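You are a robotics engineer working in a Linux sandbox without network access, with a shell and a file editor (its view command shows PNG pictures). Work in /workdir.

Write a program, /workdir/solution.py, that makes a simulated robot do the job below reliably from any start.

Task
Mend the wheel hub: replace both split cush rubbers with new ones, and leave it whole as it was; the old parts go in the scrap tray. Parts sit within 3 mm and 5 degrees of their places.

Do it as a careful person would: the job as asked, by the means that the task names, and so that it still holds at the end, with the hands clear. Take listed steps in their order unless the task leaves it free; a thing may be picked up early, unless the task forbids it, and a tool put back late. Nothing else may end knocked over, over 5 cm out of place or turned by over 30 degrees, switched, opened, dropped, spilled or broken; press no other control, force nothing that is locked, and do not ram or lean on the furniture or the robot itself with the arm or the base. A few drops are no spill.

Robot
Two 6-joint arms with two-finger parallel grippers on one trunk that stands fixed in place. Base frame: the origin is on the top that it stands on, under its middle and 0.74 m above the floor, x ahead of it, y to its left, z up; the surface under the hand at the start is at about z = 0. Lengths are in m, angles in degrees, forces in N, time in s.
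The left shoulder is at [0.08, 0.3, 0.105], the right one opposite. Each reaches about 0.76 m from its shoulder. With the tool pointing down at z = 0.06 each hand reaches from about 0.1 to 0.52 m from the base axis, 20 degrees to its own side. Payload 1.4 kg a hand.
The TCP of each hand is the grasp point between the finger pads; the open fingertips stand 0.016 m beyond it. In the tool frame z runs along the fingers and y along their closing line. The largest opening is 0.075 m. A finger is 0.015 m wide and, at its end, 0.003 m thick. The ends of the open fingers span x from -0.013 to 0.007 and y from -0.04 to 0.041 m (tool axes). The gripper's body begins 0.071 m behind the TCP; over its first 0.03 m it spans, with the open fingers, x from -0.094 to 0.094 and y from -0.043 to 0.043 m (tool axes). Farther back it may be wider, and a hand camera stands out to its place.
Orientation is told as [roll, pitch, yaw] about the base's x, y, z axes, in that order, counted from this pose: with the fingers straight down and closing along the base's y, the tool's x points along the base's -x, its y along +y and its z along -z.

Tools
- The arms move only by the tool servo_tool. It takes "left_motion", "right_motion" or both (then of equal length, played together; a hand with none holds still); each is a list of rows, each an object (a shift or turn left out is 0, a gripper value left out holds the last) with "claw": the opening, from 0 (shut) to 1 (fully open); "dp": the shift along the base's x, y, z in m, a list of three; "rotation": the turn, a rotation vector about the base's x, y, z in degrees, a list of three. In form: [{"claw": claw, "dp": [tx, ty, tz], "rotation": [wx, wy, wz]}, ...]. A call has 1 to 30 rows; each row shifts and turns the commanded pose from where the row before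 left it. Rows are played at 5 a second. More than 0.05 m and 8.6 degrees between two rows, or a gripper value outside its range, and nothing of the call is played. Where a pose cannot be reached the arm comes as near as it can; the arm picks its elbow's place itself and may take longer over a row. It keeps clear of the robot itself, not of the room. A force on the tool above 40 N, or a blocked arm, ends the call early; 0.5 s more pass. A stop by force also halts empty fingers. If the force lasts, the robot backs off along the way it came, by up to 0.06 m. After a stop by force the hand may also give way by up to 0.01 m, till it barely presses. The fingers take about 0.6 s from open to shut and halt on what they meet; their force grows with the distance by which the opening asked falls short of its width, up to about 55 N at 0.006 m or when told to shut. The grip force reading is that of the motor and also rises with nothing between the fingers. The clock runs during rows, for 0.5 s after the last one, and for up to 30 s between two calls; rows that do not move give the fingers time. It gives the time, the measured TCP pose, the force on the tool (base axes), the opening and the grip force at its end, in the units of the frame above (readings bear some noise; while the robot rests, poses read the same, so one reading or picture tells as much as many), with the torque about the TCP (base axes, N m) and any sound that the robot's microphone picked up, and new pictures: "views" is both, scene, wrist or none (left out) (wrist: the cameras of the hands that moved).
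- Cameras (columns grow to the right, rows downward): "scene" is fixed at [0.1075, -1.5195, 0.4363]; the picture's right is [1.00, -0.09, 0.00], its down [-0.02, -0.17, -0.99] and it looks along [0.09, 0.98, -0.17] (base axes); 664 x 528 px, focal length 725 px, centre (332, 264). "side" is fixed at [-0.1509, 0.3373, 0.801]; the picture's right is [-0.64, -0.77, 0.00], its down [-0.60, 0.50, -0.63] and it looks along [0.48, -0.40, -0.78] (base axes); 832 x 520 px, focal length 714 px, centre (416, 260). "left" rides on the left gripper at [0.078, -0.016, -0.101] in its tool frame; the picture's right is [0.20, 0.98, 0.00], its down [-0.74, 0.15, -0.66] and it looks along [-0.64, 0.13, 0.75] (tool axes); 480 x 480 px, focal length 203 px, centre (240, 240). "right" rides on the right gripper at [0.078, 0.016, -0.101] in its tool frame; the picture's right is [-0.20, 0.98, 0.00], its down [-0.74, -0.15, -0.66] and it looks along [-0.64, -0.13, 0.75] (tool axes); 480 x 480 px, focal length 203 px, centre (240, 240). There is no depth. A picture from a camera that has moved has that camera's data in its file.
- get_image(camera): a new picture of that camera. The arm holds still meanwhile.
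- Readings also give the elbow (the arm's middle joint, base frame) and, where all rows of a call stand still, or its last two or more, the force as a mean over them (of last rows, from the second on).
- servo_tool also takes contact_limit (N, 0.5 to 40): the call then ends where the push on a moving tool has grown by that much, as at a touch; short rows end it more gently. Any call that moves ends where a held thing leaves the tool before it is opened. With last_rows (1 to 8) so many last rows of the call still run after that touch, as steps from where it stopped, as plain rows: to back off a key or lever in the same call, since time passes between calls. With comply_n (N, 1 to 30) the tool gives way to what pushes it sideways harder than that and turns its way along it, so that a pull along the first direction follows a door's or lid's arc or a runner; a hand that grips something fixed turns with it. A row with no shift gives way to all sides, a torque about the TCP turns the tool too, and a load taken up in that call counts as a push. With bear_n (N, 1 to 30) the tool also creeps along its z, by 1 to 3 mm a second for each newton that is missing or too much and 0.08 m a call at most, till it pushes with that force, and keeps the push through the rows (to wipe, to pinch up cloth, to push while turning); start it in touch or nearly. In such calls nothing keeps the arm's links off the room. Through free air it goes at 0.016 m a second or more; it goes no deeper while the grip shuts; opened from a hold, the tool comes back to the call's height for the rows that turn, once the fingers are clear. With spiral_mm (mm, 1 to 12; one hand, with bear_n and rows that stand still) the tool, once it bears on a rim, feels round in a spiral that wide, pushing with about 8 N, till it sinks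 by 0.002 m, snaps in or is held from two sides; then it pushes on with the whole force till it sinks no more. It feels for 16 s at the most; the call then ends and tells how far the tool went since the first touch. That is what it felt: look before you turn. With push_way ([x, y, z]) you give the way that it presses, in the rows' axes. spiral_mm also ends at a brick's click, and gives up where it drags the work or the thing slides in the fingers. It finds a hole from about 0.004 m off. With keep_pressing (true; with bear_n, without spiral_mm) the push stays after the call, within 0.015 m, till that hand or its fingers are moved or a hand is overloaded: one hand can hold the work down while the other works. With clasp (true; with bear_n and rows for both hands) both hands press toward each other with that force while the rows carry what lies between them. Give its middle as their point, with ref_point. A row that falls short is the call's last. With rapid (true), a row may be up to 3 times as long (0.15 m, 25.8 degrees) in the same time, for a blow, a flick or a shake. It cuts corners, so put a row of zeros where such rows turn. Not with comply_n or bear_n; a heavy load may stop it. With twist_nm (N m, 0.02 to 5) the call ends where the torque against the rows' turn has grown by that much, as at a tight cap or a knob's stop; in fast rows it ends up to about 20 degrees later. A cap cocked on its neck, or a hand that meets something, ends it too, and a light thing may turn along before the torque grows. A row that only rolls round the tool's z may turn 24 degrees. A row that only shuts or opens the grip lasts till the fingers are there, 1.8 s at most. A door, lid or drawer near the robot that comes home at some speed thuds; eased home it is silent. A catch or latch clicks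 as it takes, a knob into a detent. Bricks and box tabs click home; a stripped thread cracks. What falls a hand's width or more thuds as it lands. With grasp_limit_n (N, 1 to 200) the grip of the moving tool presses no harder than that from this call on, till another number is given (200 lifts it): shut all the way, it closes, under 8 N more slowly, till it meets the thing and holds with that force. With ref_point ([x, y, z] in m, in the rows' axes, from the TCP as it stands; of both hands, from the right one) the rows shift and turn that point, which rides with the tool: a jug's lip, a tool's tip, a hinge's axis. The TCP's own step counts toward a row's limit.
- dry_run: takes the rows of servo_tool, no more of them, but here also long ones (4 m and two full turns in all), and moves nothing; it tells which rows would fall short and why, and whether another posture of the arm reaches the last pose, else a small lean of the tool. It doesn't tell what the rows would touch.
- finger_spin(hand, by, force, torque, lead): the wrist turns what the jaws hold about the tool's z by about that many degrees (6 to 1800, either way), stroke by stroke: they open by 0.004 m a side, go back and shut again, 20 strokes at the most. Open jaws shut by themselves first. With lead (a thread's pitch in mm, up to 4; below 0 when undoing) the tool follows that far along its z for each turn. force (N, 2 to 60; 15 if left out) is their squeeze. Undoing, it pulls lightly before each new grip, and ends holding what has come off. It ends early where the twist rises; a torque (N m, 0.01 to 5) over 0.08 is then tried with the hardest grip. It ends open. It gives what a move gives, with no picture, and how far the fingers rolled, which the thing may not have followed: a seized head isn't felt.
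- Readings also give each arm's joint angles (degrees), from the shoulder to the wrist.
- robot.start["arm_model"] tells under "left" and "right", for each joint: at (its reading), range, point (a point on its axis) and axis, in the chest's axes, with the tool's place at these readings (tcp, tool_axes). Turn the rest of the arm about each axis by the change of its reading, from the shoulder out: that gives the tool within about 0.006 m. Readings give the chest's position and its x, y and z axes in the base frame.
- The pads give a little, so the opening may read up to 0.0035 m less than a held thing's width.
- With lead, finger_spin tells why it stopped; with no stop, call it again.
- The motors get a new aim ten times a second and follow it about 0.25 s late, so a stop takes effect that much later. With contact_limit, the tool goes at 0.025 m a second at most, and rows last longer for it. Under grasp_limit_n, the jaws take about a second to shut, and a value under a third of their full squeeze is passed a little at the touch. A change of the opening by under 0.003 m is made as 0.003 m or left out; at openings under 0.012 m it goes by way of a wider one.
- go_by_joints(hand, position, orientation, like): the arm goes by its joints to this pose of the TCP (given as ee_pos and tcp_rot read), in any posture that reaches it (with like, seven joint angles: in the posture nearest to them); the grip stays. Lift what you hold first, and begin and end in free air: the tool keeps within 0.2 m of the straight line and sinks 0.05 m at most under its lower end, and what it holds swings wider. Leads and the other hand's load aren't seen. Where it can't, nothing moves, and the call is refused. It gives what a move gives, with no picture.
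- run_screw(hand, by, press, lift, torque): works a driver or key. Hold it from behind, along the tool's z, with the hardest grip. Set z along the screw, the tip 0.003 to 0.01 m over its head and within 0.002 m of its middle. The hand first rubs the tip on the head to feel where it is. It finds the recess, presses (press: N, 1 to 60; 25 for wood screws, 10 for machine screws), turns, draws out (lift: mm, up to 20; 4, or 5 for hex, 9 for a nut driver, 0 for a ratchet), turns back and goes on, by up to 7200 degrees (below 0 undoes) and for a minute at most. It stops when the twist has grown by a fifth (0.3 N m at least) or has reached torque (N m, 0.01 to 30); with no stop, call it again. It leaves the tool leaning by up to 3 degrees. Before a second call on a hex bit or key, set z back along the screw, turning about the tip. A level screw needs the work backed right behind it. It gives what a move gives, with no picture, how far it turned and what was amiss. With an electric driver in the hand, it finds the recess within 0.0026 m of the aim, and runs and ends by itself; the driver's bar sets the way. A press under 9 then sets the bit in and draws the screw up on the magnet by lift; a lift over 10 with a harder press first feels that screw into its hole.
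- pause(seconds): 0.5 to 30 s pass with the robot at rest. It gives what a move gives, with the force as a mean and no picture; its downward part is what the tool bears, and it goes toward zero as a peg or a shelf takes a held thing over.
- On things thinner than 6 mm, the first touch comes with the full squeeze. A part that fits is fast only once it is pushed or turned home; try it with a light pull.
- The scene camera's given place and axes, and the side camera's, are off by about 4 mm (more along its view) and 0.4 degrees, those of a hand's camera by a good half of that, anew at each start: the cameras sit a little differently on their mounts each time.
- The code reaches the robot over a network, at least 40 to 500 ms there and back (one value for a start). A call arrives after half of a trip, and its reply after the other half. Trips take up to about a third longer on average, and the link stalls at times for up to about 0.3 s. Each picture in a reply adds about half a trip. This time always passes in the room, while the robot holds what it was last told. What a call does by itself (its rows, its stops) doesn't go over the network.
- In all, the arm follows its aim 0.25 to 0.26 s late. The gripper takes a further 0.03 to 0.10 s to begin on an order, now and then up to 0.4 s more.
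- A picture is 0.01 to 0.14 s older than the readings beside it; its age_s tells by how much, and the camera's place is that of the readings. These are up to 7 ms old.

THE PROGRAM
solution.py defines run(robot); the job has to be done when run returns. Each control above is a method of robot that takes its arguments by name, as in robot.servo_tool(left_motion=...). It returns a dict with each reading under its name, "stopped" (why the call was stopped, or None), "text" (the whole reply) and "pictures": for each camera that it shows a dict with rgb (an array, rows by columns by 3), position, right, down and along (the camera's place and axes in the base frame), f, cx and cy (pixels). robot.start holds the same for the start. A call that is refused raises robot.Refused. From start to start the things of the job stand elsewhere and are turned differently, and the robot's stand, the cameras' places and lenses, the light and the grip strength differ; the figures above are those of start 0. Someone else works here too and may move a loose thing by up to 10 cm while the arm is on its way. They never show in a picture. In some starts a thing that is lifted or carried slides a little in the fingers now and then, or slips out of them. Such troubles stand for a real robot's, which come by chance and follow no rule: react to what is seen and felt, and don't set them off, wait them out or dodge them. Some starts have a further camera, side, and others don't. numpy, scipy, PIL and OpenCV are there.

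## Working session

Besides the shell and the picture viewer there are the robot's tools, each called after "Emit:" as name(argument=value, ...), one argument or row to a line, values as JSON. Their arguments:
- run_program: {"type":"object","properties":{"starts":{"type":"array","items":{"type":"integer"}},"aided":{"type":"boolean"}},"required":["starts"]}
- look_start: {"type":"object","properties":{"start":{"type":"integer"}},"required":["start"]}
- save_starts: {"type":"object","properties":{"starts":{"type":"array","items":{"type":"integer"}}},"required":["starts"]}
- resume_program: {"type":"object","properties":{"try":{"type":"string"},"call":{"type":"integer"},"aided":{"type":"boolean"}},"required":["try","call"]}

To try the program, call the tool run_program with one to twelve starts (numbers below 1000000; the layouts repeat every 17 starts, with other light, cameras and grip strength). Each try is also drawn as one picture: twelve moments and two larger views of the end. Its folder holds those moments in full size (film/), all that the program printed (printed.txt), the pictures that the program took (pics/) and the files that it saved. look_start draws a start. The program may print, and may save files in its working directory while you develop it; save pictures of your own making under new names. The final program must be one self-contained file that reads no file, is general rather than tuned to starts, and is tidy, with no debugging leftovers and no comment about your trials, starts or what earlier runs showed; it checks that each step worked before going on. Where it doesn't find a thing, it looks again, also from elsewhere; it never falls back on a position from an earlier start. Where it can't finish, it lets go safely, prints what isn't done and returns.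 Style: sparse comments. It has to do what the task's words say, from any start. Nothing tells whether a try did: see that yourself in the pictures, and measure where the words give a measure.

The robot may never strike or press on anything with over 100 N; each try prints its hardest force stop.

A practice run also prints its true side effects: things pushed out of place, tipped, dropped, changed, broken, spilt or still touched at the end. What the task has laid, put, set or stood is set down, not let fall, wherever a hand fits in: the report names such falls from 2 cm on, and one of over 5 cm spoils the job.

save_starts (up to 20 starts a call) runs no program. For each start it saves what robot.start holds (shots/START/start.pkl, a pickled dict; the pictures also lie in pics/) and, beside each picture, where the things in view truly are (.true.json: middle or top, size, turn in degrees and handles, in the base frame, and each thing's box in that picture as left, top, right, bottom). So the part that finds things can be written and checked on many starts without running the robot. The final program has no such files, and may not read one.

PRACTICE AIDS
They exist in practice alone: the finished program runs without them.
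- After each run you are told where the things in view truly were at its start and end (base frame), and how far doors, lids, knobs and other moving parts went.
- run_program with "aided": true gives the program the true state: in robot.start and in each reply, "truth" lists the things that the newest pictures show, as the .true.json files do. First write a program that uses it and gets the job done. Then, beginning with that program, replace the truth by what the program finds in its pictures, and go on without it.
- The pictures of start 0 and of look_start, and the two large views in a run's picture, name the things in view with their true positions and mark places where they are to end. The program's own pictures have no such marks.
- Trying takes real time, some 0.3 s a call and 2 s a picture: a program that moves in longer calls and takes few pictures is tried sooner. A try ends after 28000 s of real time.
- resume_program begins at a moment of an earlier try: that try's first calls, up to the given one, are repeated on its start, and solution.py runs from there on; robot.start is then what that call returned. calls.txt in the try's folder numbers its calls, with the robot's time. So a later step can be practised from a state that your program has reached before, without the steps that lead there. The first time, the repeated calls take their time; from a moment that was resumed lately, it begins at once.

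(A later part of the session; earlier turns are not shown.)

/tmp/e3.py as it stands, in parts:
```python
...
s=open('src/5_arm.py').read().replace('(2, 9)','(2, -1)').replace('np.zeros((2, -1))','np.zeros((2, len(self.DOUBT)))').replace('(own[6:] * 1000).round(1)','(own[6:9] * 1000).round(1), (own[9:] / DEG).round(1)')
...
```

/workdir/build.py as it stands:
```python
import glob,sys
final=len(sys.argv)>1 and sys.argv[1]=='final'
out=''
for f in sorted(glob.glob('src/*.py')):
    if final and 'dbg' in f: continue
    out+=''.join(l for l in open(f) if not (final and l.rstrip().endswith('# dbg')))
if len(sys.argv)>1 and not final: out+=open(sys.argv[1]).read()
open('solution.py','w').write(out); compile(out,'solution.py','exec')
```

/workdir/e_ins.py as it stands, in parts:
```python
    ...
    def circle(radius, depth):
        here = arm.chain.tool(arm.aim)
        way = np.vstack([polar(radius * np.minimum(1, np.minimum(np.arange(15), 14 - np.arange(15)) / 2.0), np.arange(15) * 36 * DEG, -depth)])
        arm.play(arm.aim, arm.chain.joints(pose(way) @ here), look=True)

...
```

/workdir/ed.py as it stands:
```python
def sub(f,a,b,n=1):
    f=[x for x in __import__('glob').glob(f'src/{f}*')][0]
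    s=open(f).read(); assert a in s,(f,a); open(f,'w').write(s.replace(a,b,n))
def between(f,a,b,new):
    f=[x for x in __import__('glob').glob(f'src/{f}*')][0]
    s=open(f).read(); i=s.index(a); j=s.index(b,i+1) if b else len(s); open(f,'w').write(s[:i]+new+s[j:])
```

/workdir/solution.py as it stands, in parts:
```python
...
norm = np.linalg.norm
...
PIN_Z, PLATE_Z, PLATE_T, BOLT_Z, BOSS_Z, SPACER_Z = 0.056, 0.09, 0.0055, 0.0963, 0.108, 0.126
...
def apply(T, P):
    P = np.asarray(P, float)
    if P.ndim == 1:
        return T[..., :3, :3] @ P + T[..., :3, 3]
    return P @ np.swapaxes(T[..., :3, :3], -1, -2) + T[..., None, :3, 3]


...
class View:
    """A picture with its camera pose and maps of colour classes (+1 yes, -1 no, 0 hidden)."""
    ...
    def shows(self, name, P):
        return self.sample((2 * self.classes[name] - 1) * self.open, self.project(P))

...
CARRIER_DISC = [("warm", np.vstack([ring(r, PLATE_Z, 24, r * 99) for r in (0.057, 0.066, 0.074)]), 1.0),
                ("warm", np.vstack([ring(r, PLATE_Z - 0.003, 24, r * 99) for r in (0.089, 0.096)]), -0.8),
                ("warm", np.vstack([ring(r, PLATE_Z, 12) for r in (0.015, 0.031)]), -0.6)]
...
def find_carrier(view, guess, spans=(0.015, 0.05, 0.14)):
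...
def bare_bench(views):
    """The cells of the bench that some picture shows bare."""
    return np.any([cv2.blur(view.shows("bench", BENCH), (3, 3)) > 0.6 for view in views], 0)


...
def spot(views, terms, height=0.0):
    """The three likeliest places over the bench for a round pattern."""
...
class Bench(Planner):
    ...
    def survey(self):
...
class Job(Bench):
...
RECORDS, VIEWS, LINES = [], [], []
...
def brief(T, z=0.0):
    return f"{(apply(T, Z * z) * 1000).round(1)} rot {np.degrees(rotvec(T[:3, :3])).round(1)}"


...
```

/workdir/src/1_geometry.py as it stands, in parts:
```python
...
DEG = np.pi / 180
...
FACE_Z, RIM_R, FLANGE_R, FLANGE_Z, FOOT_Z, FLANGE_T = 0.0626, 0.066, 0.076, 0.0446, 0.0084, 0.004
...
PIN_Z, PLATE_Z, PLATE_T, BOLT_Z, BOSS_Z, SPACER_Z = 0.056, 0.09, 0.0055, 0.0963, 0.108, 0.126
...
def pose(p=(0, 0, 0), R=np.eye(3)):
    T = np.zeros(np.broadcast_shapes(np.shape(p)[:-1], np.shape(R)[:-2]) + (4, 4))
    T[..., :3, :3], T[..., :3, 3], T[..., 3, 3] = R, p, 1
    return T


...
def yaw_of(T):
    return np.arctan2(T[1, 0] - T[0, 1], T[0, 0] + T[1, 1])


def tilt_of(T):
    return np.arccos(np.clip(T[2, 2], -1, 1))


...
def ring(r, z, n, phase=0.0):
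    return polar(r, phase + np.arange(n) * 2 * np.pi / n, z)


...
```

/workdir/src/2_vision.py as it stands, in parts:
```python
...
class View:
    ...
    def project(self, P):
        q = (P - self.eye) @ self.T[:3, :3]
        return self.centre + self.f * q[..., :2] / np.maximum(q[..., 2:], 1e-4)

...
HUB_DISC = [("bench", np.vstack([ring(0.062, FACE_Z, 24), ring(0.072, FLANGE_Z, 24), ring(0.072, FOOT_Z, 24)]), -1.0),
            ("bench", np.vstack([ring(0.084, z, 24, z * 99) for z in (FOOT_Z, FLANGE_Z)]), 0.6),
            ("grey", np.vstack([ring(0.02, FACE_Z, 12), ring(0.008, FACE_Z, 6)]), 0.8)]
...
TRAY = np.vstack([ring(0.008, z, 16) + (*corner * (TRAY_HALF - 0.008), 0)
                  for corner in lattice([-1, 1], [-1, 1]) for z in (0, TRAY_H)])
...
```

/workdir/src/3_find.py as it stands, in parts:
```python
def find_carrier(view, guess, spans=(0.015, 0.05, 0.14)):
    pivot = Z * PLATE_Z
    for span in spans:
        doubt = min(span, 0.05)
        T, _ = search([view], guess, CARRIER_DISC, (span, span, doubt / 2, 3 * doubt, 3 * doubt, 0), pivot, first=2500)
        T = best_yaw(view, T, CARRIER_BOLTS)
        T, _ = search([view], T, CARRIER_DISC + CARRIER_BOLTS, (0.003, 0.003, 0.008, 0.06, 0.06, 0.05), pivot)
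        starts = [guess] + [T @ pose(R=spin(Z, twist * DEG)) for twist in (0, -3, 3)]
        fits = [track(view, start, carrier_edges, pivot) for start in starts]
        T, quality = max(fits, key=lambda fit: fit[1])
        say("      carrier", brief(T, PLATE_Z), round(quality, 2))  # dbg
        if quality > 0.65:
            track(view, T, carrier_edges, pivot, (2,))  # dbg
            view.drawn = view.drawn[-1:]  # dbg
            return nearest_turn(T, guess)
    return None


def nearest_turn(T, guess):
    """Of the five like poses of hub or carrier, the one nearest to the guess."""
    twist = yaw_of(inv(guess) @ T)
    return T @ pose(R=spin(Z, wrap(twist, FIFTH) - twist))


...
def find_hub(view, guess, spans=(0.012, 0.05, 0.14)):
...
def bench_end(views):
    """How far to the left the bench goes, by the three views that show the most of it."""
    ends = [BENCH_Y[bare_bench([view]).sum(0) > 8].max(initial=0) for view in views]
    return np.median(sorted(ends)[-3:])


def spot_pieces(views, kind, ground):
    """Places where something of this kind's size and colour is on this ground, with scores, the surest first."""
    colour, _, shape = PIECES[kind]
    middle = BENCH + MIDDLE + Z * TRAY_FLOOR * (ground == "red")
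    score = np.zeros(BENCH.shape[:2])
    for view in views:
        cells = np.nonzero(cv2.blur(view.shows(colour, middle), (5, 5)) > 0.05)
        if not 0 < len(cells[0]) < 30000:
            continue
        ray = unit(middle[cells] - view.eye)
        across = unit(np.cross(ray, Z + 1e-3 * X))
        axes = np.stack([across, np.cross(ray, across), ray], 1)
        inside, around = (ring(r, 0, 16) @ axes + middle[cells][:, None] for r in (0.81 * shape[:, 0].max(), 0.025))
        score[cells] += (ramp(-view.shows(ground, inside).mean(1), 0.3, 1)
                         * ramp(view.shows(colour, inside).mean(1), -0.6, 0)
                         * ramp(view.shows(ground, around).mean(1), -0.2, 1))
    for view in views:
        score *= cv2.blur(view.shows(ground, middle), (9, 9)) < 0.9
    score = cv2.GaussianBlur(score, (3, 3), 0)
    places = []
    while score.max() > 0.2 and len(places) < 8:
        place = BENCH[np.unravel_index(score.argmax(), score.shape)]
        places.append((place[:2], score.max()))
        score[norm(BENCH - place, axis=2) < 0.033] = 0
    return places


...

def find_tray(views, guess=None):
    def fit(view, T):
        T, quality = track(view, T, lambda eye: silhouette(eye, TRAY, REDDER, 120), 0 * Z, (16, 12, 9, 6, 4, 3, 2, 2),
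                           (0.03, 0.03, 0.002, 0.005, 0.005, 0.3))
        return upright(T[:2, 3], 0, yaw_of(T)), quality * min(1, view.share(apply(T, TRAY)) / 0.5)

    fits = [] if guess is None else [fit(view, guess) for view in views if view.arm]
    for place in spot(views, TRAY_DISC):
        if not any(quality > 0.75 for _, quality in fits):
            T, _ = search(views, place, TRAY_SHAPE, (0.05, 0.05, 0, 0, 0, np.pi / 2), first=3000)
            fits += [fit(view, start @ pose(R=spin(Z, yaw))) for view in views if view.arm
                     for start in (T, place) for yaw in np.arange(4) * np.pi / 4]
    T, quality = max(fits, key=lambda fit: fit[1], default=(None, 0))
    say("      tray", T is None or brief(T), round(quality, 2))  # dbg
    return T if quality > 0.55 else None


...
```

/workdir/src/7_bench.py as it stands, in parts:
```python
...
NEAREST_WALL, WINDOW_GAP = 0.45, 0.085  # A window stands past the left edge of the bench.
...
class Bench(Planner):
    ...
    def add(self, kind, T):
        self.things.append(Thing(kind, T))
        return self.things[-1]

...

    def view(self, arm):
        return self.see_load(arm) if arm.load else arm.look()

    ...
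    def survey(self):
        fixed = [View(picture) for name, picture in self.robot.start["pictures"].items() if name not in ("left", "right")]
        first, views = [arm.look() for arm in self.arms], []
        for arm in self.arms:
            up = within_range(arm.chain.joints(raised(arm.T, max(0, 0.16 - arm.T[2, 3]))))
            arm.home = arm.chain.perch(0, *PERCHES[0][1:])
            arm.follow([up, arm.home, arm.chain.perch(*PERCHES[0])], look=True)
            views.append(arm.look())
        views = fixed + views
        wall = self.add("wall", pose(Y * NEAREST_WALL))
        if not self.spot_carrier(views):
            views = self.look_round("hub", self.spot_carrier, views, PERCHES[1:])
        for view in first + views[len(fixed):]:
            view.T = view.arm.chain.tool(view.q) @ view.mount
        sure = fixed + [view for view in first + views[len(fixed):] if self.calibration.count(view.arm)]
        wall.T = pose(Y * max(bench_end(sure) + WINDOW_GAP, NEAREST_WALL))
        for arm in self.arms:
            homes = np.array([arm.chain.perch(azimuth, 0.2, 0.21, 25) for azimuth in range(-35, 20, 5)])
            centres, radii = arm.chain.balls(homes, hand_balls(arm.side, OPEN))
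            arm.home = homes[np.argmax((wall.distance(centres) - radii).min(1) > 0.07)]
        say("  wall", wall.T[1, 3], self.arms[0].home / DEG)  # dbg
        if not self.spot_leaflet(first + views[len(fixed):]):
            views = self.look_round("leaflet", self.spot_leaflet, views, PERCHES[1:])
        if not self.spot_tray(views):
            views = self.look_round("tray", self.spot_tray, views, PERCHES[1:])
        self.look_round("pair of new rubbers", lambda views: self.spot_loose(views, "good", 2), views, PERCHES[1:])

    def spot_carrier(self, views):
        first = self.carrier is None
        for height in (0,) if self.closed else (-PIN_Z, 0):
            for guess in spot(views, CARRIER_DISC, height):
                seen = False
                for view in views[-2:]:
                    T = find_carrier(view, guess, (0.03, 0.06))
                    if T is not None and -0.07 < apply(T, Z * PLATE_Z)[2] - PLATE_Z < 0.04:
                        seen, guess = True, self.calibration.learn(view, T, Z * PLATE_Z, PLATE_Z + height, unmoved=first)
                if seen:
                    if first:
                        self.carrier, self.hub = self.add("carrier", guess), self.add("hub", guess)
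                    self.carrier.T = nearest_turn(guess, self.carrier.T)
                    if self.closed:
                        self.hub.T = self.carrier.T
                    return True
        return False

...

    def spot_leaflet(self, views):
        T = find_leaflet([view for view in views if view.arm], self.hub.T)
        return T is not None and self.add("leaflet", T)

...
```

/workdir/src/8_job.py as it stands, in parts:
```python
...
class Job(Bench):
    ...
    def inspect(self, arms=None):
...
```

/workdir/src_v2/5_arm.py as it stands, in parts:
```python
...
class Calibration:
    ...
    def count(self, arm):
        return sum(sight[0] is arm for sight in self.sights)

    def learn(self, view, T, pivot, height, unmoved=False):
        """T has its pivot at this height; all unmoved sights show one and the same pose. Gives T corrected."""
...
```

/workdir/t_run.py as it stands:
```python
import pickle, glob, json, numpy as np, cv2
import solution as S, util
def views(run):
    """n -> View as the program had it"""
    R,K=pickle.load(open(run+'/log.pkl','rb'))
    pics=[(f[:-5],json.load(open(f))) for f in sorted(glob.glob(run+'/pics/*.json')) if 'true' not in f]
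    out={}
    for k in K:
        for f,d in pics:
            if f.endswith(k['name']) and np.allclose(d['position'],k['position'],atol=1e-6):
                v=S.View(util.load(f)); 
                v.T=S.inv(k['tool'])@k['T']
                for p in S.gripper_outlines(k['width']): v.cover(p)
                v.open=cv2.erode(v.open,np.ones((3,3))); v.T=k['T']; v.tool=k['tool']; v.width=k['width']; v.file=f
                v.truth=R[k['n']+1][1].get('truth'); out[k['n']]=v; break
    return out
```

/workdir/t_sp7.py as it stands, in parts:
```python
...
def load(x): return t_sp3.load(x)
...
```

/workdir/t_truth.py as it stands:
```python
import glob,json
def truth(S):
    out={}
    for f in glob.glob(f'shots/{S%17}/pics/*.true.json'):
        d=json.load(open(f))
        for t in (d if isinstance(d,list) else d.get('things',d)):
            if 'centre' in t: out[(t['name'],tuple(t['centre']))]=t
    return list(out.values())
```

View /workdir/v/a.png

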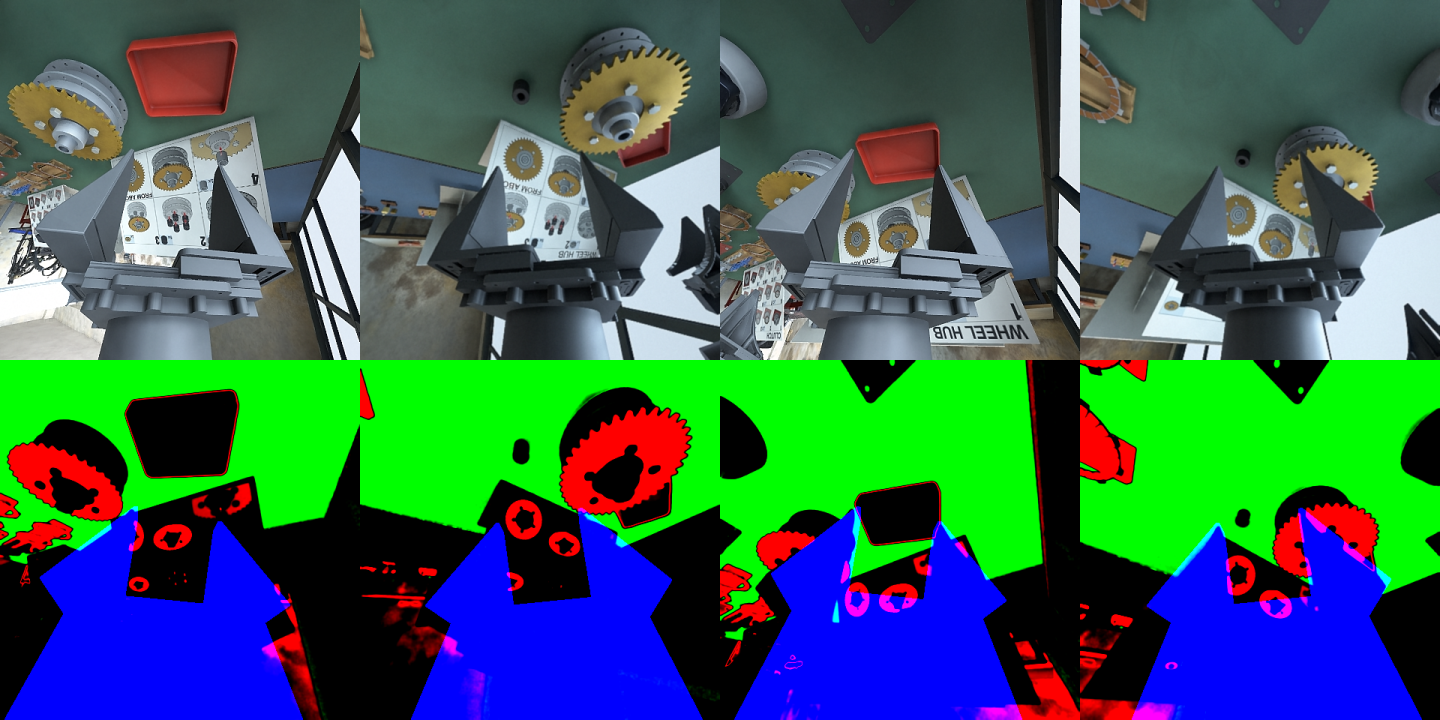

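```bash
cd /workdir && cat > t_x.py <<'E'
import t_run,util,cv2,numpy as np,glob
from solution import *
V=t_run.views('runs/029_start82')
fixed=[View(util.load('runs/029_start82/pics/000_'+n)) for n in('scene','side')]
for v in fixed+[V[1],V[2]]:
    P=spot([v],CARRIER_DISC)
    print([(p[:2,3].round(3),round(float(sum(w*v.shows(a,apply(p,Q)).mean() for a,Q,w in CARRIER_DISC)),2)) for p in P])
for n in (1,2):
    T=find_carrier(V[n],spot([V[n]],CARRIER_DISC)[0],(.03,.06)); print(None if T is None else brief(T,PLATE_Z))
print([p[:2,3] for p in spot(fixed+[V[1],V[2]],CARRIER_DISC)])
E
python3 t_x.py; grep -E "offsets" runs/029_start82/log.txt | tail -3 | cut -c1-200;  grep -E "offsets" runs/028_start82/log.txt | head -3 | cut -c1-250
```

```text
[(array([ 0.21, -0.06]), 1.32), (array([ 0.29 , -0.004]), 0.99), (array([0.194, 0.068]), 0.81)]
[(array([ 0.258, -0.06 ]), 0.83), (array([ 0.298, -0.172]), 0.62), (array([ 0.37 , -0.092]), 0.64)]
[(array([ 0.226, -0.084]), 1.1), (array([ 0.234, -0.316]), 0.77), (array([ 0.49, -0.02]), 0.72)]
[(array([ 0.218, -0.012]), 1.15), (array([ 0.33, -0.06]), 0.66), (array([0.258, 0.164]), 0.72)]
[216.7 -64.7 108.8] rot [-2.7 -3.5  1. ]
[213.9 -25.5 112.2] rot [ 5.6 -2.8 -1.6]
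[array([ 0.514, -0.02 ]), array([ 0.114, -0.012]), array([ 0.338, -0.188])]
      offsets right [ 0.   0.2  0.1  5.7  1.  -2.2] [-0.  0.  0.] [-0.3 -0.9] was [213.2 -49.3  62.4] rot [ 0.1 -0.   0.5] now [213.2 -49.5  62.4] rot [ 0.1 -0.   0.5]
      offsets right [ 0.   0.2  0.1  5.8  0.9 -2.2] [ 0.  -0.   0.5] [-0.3 -1. ] was [ 218.4 -291.7   34.3] rot [  -0.4   -0.3 -134.6] now [ 218.6 -291.5   34.2] rot [  -0.3   -0.1 -134.6]
      offsets right [ 0.   0.2  0.1  5.8  0.9 -2.2] [-0.  -0.   0.7] [-0.3 -1.1] was [ 219.  -292.    34.3] rot [  -0.3    0.  -134.6] now [ 219.2 -292.    34.2] rot [  -0.2    0.  -134.6]
      offsets left [ 0.  -0.2  0.   4.7 -1.2  0. ] [ 0.  -0.  -4.5] [ 0.3 -0.5] was [209.  -57.4 114.1] rot [-1.7 -3.5  1.2] now [206.9 -39.4  92.4] rot [ 1.  -0.   1.1]
      offsets right [-0.   0.1  0.   4.6  1.3 -3.1] [-0.2  0.4 -0.9] [-0.3 -0. ] was [210.8 -28.  106.4] rot [ 4.8 -2.4 -1.9] now [209.3 -44.5  90.3] rot [ 0.1 -0.1  1.1]
      offsets right [ 0.   0.3  0.1  4.4  1.3 -3. ] [-0.2  0.4 -0.7] [-0.8 -0.2] was [211.  -44.7  92.8] rot [0.8 0.2 1. ] now [210.4 -44.3  90.6] rot [0.3 0.1 0.9]
```

```bash
cd /workdir && python3 - <<'E'
from ed import *
between('7','    def spot_carrier','    def spot_leaflet','''    def plausible(self, view, T):
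        """Whether this can be the carrier itself and not one of its pictures on the leaflet."""
        rise = apply(T, Z * PLATE_Z)[2] - PLATE_Z
        return amid_bench(view, T, PLATE_Z) and (abs(rise) < 0.04 and tilt_of(T) < 14 * DEG or not self.closed and -0.07 < rise < 0.05)

    def spot_carrier(self, views):
        first, found = self.carrier is None, []
        for view in views[-2:]:
            guesses = ((guess, height) for some in ([view], views) for height in (-PIN_Z, 0)[self.closed:]
                       for guess in spot(some, CARRIER_DISC, height))
            for guess, height in found[-1:] + list(guesses):
                T = find_carrier(view, guess, (0.03, 0.06))
                if T is not None and self.plausible(view, T):
                    T = nearest_turn(T, found[0][0]) if found else T
                    found.append((self.calibration.learn(view, T, Z * PLATE_Z, PLATE_Z + height, unmoved=first), height))
                    break
        if found:
            T = found[-1][0]
            if first:
                self.carrier, self.hub = self.add("carrier", T), self.add("hub", T)
            self.carrier.T = nearest_turn(T, self.carrier.T)
            if self.closed:
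                self.hub.T = self.carrier.T
        return bool(found)

    def spot_hub(self, views):
        for view in views[-2:]:
            for guess in spot([view], HUB_DISC) + spot(views, HUB_DISC):
                T = find_hub(view, guess, (0.03,))
                if T is not None and amid_bench(view, T, FLANGE_Z):
                    self.hub.T, self.kinds = nearest_turn(T, self.hub.T), [None] * 5
                    return True
        return False

''')
sub('3','''def find_tray(''','''def amid_bench(view, T, height):
    return (view.shows("bench", apply(T, ring(0.097, height, 36))) > 0).mean() > 0.1


def find_tray(''')
sub('3','''def spot_pieces(views, kind, ground):
    """Places where something of this kind's size and colour is on this ground, with scores, the surest first."""''','''def spot_pieces(views, kind, ground, sure=()):
    """Places where something of this kind's size and colour is on this ground, with scores, the best first.

    A place is ruled out where one of the sure views shows it bare.
    """''')
sub('3','''    for view in views:
        score *= cv2.blur''','''    for view in sure:
        score *= cv2.blur''')
sub('7','spot_pieces(views, kind, ground):','spot_pieces(views, kind, ground, self.sure(views)):')
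sub('7','''    def view(self, arm):''','''    def sure(self, views):
        """The views whose cameras' places are well known."""
        return [view for view in views if view.arm is None or self.calibration.count(view.arm)]

    def view(self, arm):''')
sub('7','''        sure = fixed + [view for view in first + views[len(fixed):] if self.calibration.count(view.arm)]
        wall.T = pose(Y * max(bench_end(sure) + WINDOW_GAP, NEAREST_WALL))''','''        wall.T = pose(Y * max(bench_end(self.sure(first + views)) + WINDOW_GAP, NEAREST_WALL))''')
E
python3 build.py; cat t_survey.py | head -40; ls runs | wc -l
```

```text
from solution import *
import solution,sys
from t_truth import truth
class R: pass
for S in [int(a) for a in sys.argv[1:]]:
    d=pickle.load(open(f'runs/005_start{S}/survey.pkl','rb')); r=R(); r.start=d['start']; tr=truth(S)
    arms={n:Arm(r,n) for n in ('left','right')}; cal=Calibration(list(arms.values()))
    first=[a.look() for a in arms.values()]
    fixed=[View(p) for n,p in r.start['pictures'].items() if n not in arms]
    views=[]; reps=d['replies']; second=[reps[2],[x for x in reps if x[0]=='right'][1]]
    for n,rep in reps[:2]+second:
        arms[n].note(rep); views.append(arms[n].look())
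    LINES.clear(); t0=time.time()
    g=spot(fixed+views[:2],CARRIER_DISC)[0]
    print('==',S,g[:2,3],[t['centre'] for t in tr if t['name']=='sprocket carrier'])
    for v in views:
        v.T=v.arm.chain.tool(v.q)@v.mount
        T=find_carrier(v,g,(0.015,0.05,0.08))
        if T is not None: g=cal.learn(v,T,Z*PLATE_Z,PLATE_Z,True)
    for v in views+first: v.T=v.arm.chain.tool(v.q)@v.mount
    find_leaflet(views,g); find_leaflet(views+first,g); find_leaflet(views+first+[v for v in fixed if abs(v.eye[1])<1 and v.eye[0]<.3],g)
    t=[t for t in tr if t['name']=='wheel hub leaflet'][0]; y=np.radians(t['yaw']+90); say('      true',np.array(t['centre'][:2])-0.0965*np.array([np.cos(y),np.sin(y)]),t['yaw']+90)
    find_tray(views+fixed); find_tray(views); say('      true',[(t['centre'],t['yaw']) for t in tr if t['name']=='scrap tray'])
    say('      true',[t['centre'] for t in tr if t['name']=='cush rubber' and t['centre'][2]<.02])
    for vs in [[v] for v in views]+[fixed,fixed+views]:
        say('        '+' | '.join(f'{p} {s:.2f}' for p,s in spot_rubbers(vs,'good')))
    print('\n'.join(l for l in LINES if 'mount' not in l and not l.startswith('    [') and 'TRUTH' not in l and not l.startswith('      carrier')),round(time.time()-t0,1))
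    VIEWS.clear()
122
```

```bash
cd /workdir && python3 - <<'E'
from ed import *
sub('7','''        first, found = self.carrier is None, []
        for view in views[-2:]:
            guesses = ((guess, height) for some in ([view], views) for height in (-PIN_Z, 0)[self.closed:]
                       for guess in spot(some, CARRIER_DISC, height))
            for guess, height in found[-1:] + list(guesses):''','''        first, found, heights = self.carrier is None, [], (0,) if self.closed else (-PIN_Z, 0)
        for view in views[-2:]:
            guesses = [(guess, height) for some in ([view], views) for height in heights
                       for guess in spot(some, CARRIER_DISC, height)]
            for guess, height in found[-1:] + guesses:''')
E
python3 build.py; cat > t_replay.py <<'E'
"""replays the first two calls of recorded runs through survey()"""
import sys,glob,os,pickle,util,time,multiprocessing as mp
import solution as S, numpy as np
from solution import *
class End(Exception): pass
class Robot:
    def __init__(s,d):
        R,_=pickle.load(open(d+'/log.pkl','rb')); s.R=R[2:4]; s.d=d; s.n=0
        s.start=dict(R[0][1],pictures={f.split('_')[-1][:-4]:util.load(f[:-4]) for f in glob.glob(d+'/pics/000_*.png')})
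    def servo_tool(s,**k):
        if s.n>=2: raise End
        name,r=s.R[s.n]; s.n+=1
        return dict(r,pictures={name:util.load(glob.glob(f'{s.d}/pics/00[1-3]_{name}.png')[0][:-4])})
def one(d):
    cv2.setNumThreads(1); S.keep=lambda *a:None; S.LINES.clear(); t=time.time()
    r=Robot(d); job=Job(r); st='done'
    job.look_round0=job.look_round
    def lr(wanted,found,views=(),perches=None):
        job.bare|=bare_bench(views)
        if not found(list(views)): raise End(wanted)
    job.look_round=lr
    try: job.survey()
    except End as e: st='more:'+str(e)
    tr={}
    for t_ in r.start['truth']+r.R[0][1]['truth']+r.R[1][1]['truth']:
        if 'centre' in t_: tr.setdefault(t_['name'],set()).add(tuple(t_['centre']))
    err=lambda P,name:round(1000*min(norm(np.array(c[:2])-P[:2]) for c in tr[name]))
    out=[d[5:],st,[job.calibration.count(a) for a in job.arms]]
    if job.carrier: out+=['carrier',err(job.carrier.middle,'sprocket carrier')]
    if job.tray: out+=['tray',err(job.tray.T[:3,3],'scrap tray')]
    for t_ in job.things:
        if t_.kind=='leaflet': out+=['leaf',err(apply(t_.T,X*.0965),'wheel hub leaflet')]
        if t_.kind=='good': out+=['r',err(t_.middle,'cush rubber')]
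    return ' '.join(map(str,out+[round(time.time()-t)]))
if __name__=='__main__':
    ds={}
    for d in sorted(glob.glob('runs/0[1-9][0-9]_start*')):
        if int(d[5:8])>=int(sys.argv[1]) and os.path.exists(d+'/log.pkl'): ds[int(d.split('start')[1].split('_')[0])]=d
    with mp.Pool(2) as p:
        for l in p.imap(one,[ds[k] for k in sorted(ds)]): print(l,flush=True)
E
export OMP_NUM_THREADS=1 OPENBLAS_NUM_THREADS=1; timeout 570 python3 t_replay.py 20 2>&1 | tail -80
```

```text
020_start17 done [1, 1] carrier 2 tray 4 leaf 2 r 2 r 1 2
020_start21 done [1, 1] carrier 5 tray 6 leaf 7 r 4 r 4 2
020_start22 more:pair of new rubbers [1, 1] carrier 2 tray 5 leaf 12 r 4 2
021_start23 done [1, 1] carrier 5 tray 11 leaf 4 r 5 r 3 2
021_start24 done [1, 1] carrier 3 tray 5 leaf 3 r 4 r 1 2
020_start25 more:tray [1, 1] carrier 5 leaf 10 3
020_start26 done [1, 1] carrier 3 tray 7 leaf 3 r 3 r 8 2
020_start27 done [1, 0] carrier 5 tray 71 leaf 6 r 5 r 4 4
020_start28 done [1, 1] carrier 5 tray 5 leaf 6 r 5 r 3 2
020_start31 done [1, 1] carrier 4 tray 5 leaf 2 r 1 r 9 2
021_start32 done [1, 0] carrier 4 tray 6 leaf 7 r 2 r 5 3
021_start33 done [1, 1] carrier 3 tray 8 leaf 4 r 2 r 1 2
021_start34 done [1, 1] carrier 1 tray 3 leaf 3 r 2 r 3 2
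021_start35 done [1, 1] carrier 4 tray 4 leaf 7 r 4 r 5 2
021_start36 done [1, 1] carrier 2 tray 9 leaf 7 r 4 r 1 2
021_start37 done [1, 1] carrier 2 tray 3 leaf 2 r 4 r 6 2
021_start38 done [1, 1] carrier 5 tray 4 leaf 9 r 2 r 2 2
021_start39 done [1, 1] carrier 2 tray 5 leaf 9 r 4 r 0 2
021_start40 done [1, 1] carrier 1 tray 8 leaf 9 r 4 r 3 2
021_start41 done [1, 1] carrier 3 tray 6 leaf 6 r 4 r 3 2
024_start42 more:tray [1, 0] carrier 3 leaf 14 4
022_start43 more:pair of new rubbers [1, 1] carrier 3 tray 6 leaf 4 r 3 2
022_start44 done [1, 0] carrier 3 tray 83 leaf 22 r 4 r 3 3
022_start45 done [1, 1] carrier 5 tray 7 leaf 6 r 1 r 7 2
024_start46 more:pair of new rubbers [1, 1] carrier 3 tray 11 leaf 4 r 7 2
022_start47 done [1, 1] carrier 4 tray 2 leaf 3 r 3 r 3 2
024_start48 more:pair of new rubbers [1, 1] carrier 3 tray 5 leaf 2 r 3 2
022_start49 done [1, 0] carrier 3 tray 6 leaf 7 r 2 r 35 3
024_start50 done [1, 1] carrier 2 tray 8 leaf 0 r 7 r 4 2
024_start51 done [1, 1] carrier 3 tray 5 leaf 3 r 2 r 4 2
025_start52 done [1, 1] carrier 4 tray 4 leaf 3 r 0 r 2 2
024_start53 done [1, 1] carrier 3 tray 8 leaf 3 r 4 r 1 2
024_start54 done [1, 1] carrier 3 tray 3 leaf 3 r 1 r 3 2
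025_start55 done [1, 1] carrier 4 tray 5 leaf 7 r 2 r 7 2
025_start56 done [1, 1] carrier 1 tray 5 leaf 13 r 2 r 4 2
025_start57 done [1, 1] carrier 4 tray 11 leaf 3 r 4 r 6 2
025_start58 done [1, 1] carrier 3 tray 5 leaf 5 r 1 r 1 2
025_start59 done [1, 0] carrier 3 tray 1054 leaf 13 r 4 r 2 3
025_start60 more:pair of new rubbers [1, 1] carrier 4 tray 7 leaf 7 r 4 2
025_start61 done [1, 1] carrier 7 tray 3 leaf 46 r 4 r 3 2
026_start62 done [1, 1] carrier 5 tray 7 leaf 6 r 5 r 4 2
025_start63 done [1, 1] carrier 4 tray 3 leaf 6 r 4 r 10 1
026_start64 done [1, 1] carrier 5 tray 3 leaf 3 r 4 r 1 2
026_start65 more:pair of new rubbers [1, 1] carrier 4 tray 5 leaf 3 r 5 2
026_start66 done [1, 1] carrier 4 tray 7 leaf 6 r 2 r 6 2
026_start67 done [1, 1] carrier 2 tray 8 leaf 3 r 1 r 2 1
026_start68 done [1, 1] carrier 4 tray 3 leaf 3 r 2 r 1 2
027_start69 done [1, 1] carrier 4 tray 3 leaf 4 r 4 r 2 2
027_start70 done [1, 1] carrier 1 tray 8 leaf 3 r 4 r 25 2
027_start71 done [1, 1] carrier 2 tray 4 leaf 6 r 1 r 7 2
027_start72 done [1, 1] carrier 3 tray 4 leaf 5 r 2 r 2 2
027_start73 done [1, 1] carrier 3 tray 6 leaf 14 r 4 r 4 2
027_start74 done [1, 1] carrier 3 tray 6 leaf 6 r 1 r 4 1
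029_start75 done [1, 1] carrier 1 tray 1 leaf 10 r 3 r 6 2
029_start76 more:tray [1, 1] carrier 3 leaf 9 3
028_start77 more:pair of new rubbers [1, 1] carrier 3 tray 5 leaf 4 r 1 2
028_start78 done [1, 1] carrier 12 tray 2 leaf 20 r 1 r 2 2
029_start79 done [1, 1] carrier 4 tray 6 leaf 3 r 1 r 3 1
028_start80 more:pair of new rubbers [1, 1] carrier 4 tray 3 leaf 3 r 4 2
028_start81 done [1, 1] carrier 4 tray 2 leaf 2 r 4 r 1 2
029_start82 done [1, 1] carrier 3 tray 3 leaf 3 r 1 r 8 2
028_start83 done [1, 0] carrier 3 tray 6 leaf 6 r 5 r 4 3
028_start84 done [1, 1] carrier 3 tray 8 leaf 1 r 3 r 4 1
029_start85 done [1, 1] carrier 3 tray 4 leaf 2 r 2 r 3 2
029_start86 done [1, 1] carrier 5 tray 16 leaf 5 r 4 r 5 1
```

```bash
cd /workdir && cat > t_x.py <<'E'
from t_replay import *
import inspect
src=inspect.getsource(S.find_tray).replace('    T, quality = max(fits','    print(sorted({(round(float(q),2),*[round(float(x),2) for x in T[:2,3]],round(yaw_of(T)/DEG)) for T,q in fits},reverse=True)[:7]); S.TV=views; S.TT=max(fits,key=lambda f:f[1])[0]\n    T, quality = max(fits')
S.S=S; exec(src,S.__dict__)
ims=[]
for d in ('025_start59','020_start27','022_start44','020_start25'):
    print(one('runs/'+d)); col=[]
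    for v in S.TV[-2:]:
        im=np.asarray(v.picture['rgb']).copy()
        for u in v.project(apply(S.TT,TRAY)): 
            if abs(u).max()<2000: cv2.circle(im,tuple(u.astype(int)),1,(0,255,255))
        col.append(im[:330])
    ims.append(np.vstack(col))
util.sv(cv2.resize(np.hstack(ims),None,fx=.8,fy=.8,interpolation=cv2.INTER_AREA))
E
python3 t_x.py
```

```text
[(0.56, 0.22, -0.53, 91), (0.54, 0.22, -0.53, 91), (0.53, 0.2, -0.51, 1), (0.53, 0.2, -0.52, 1), (0.51, 0.22, 0.56, 82), (0.51, 0.2, 0.54, 169), (0.51, 0.2, 0.54, -10)]
025_start59 done [1, 0] carrier 3 tray 1054 leaf 13 r 4 r 2 3
[(0.68, 0.24, 0.54, 126), (0.68, 0.24, 0.54, -53), (0.67, 0.24, 0.55, 126), (0.67, 0.24, 0.54, 127), (0.67, 0.24, 0.54, 126), (0.6, 0.24, 0.52, 37), (0.6, 0.24, 0.52, 36)]
020_start27 done [1, 0] carrier 5 tray 71 leaf 6 r 5 r 4 3
[(0.68, 0.24, 0.55, 125), (0.67, 0.24, 0.55, 125), (0.6, 0.24, 0.53, 36), (0.6, 0.24, 0.53, -144), (0.59, 0.24, 0.53, 36), (0.28, 0.26, -0.57, 179), (0.27, 0.26, -0.57, 0)]
022_start44 done [1, 0] carrier 3 tray 83 leaf 22 r 4 r 3 3
[(0.46, 0.21, 0.5, 157), (0.46, 0.21, 0.5, -20), (0.46, 0.21, 0.5, -23), (0.46, 0.2, 0.5, 156), (0.45, 0.21, 0.5, 158), (0.45, 0.21, 0.5, -22), (0.42, 0.22, 0.47, 68)]
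[(0.46, 0.21, 0.5, 157), (0.46, 0.21, 0.5, -20), (0.46, 0.21, 0.5, -23), (0.46, 0.2, 0.5, 156), (0.45, 0.21, 0.5, 158), (0.45, 0.21, 0.5, -22), (0.42, 0.22, 0.47, 68)]
020_start25 more:tray [1, 1] carrier 5 leaf 10 3
```

View /workdir/v/a.png

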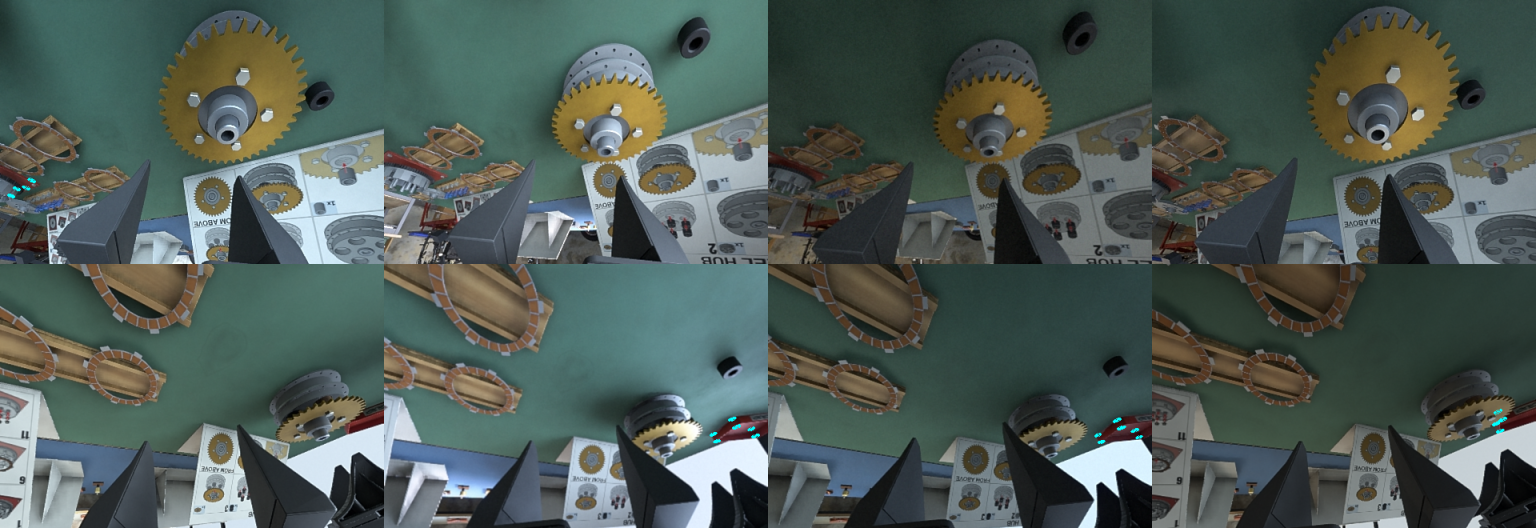

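```bash
cd /workdir; ls; wc -l src/*.py; cat build.py
```

```text
base.py
build.py
crop.py
e_bias.py
e_cal.py
e_cdrop.py
e_drop.py
e_dry.py
e_ins.py
e_pull.py
e_push.py
e_spacer.py
e_survey.py
ed.py
fitdim.py
fitfing.py
lg.py
mont.py
pics
runs
shots
sm.py
solution.py
src
src_v1
src_v2
start0
t_bare.py
t_block.py
t_cal.py
t_cal2.py
t_cal3.py
t_cal4.py
t_cal5.py
t_cal6.py
t_col.py
t_cslide.py
t_drops.py
t_dry.py
t_dry2.py
t_edge.py
t_fk.py
t_held.py
t_kinds.py
t_kinds2.py
t_mask.py
t_plan.py
t_replay.py
t_rub.py
t_run.py
t_shape.py
t_slide.py
t_sp.py
t_sp2.py
t_sp3.py
t_sp4.py
t_sp5.py
t_sp6.py
t_sp7.py
t_sp8.py
t_sq.py
t_sq2.py
t_survey.py
t_tray.py
t_truth.py
t_wall.py
t_x.py
util.py
v
vis.py
  119 src/1_geometry.py
  270 src/2_vision.py
  220 src/3_find.py
  119 src/4_kinematics.py
  184 src/5_arm.py
  101 src/6_scene.py
  235 src/7_bench.py
  497 src/8_job.py
  119 src/9_dbg.py
 1864 total
import glob,sys
final=len(sys.argv)>1 and sys.argv[1]=='final'
out=''
for f in sorted(glob.glob('src/*.py')):
    if final and 'dbg' in f: continue
    out+=''.join(l for l in open(f) if not (final and l.rstrip().endswith('# dbg')))
if len(sys.argv)>1 and not final: out+=open(sys.argv[1]).read()
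open('solution.py','w').write(out); compile(out,'solution.py','exec')
```

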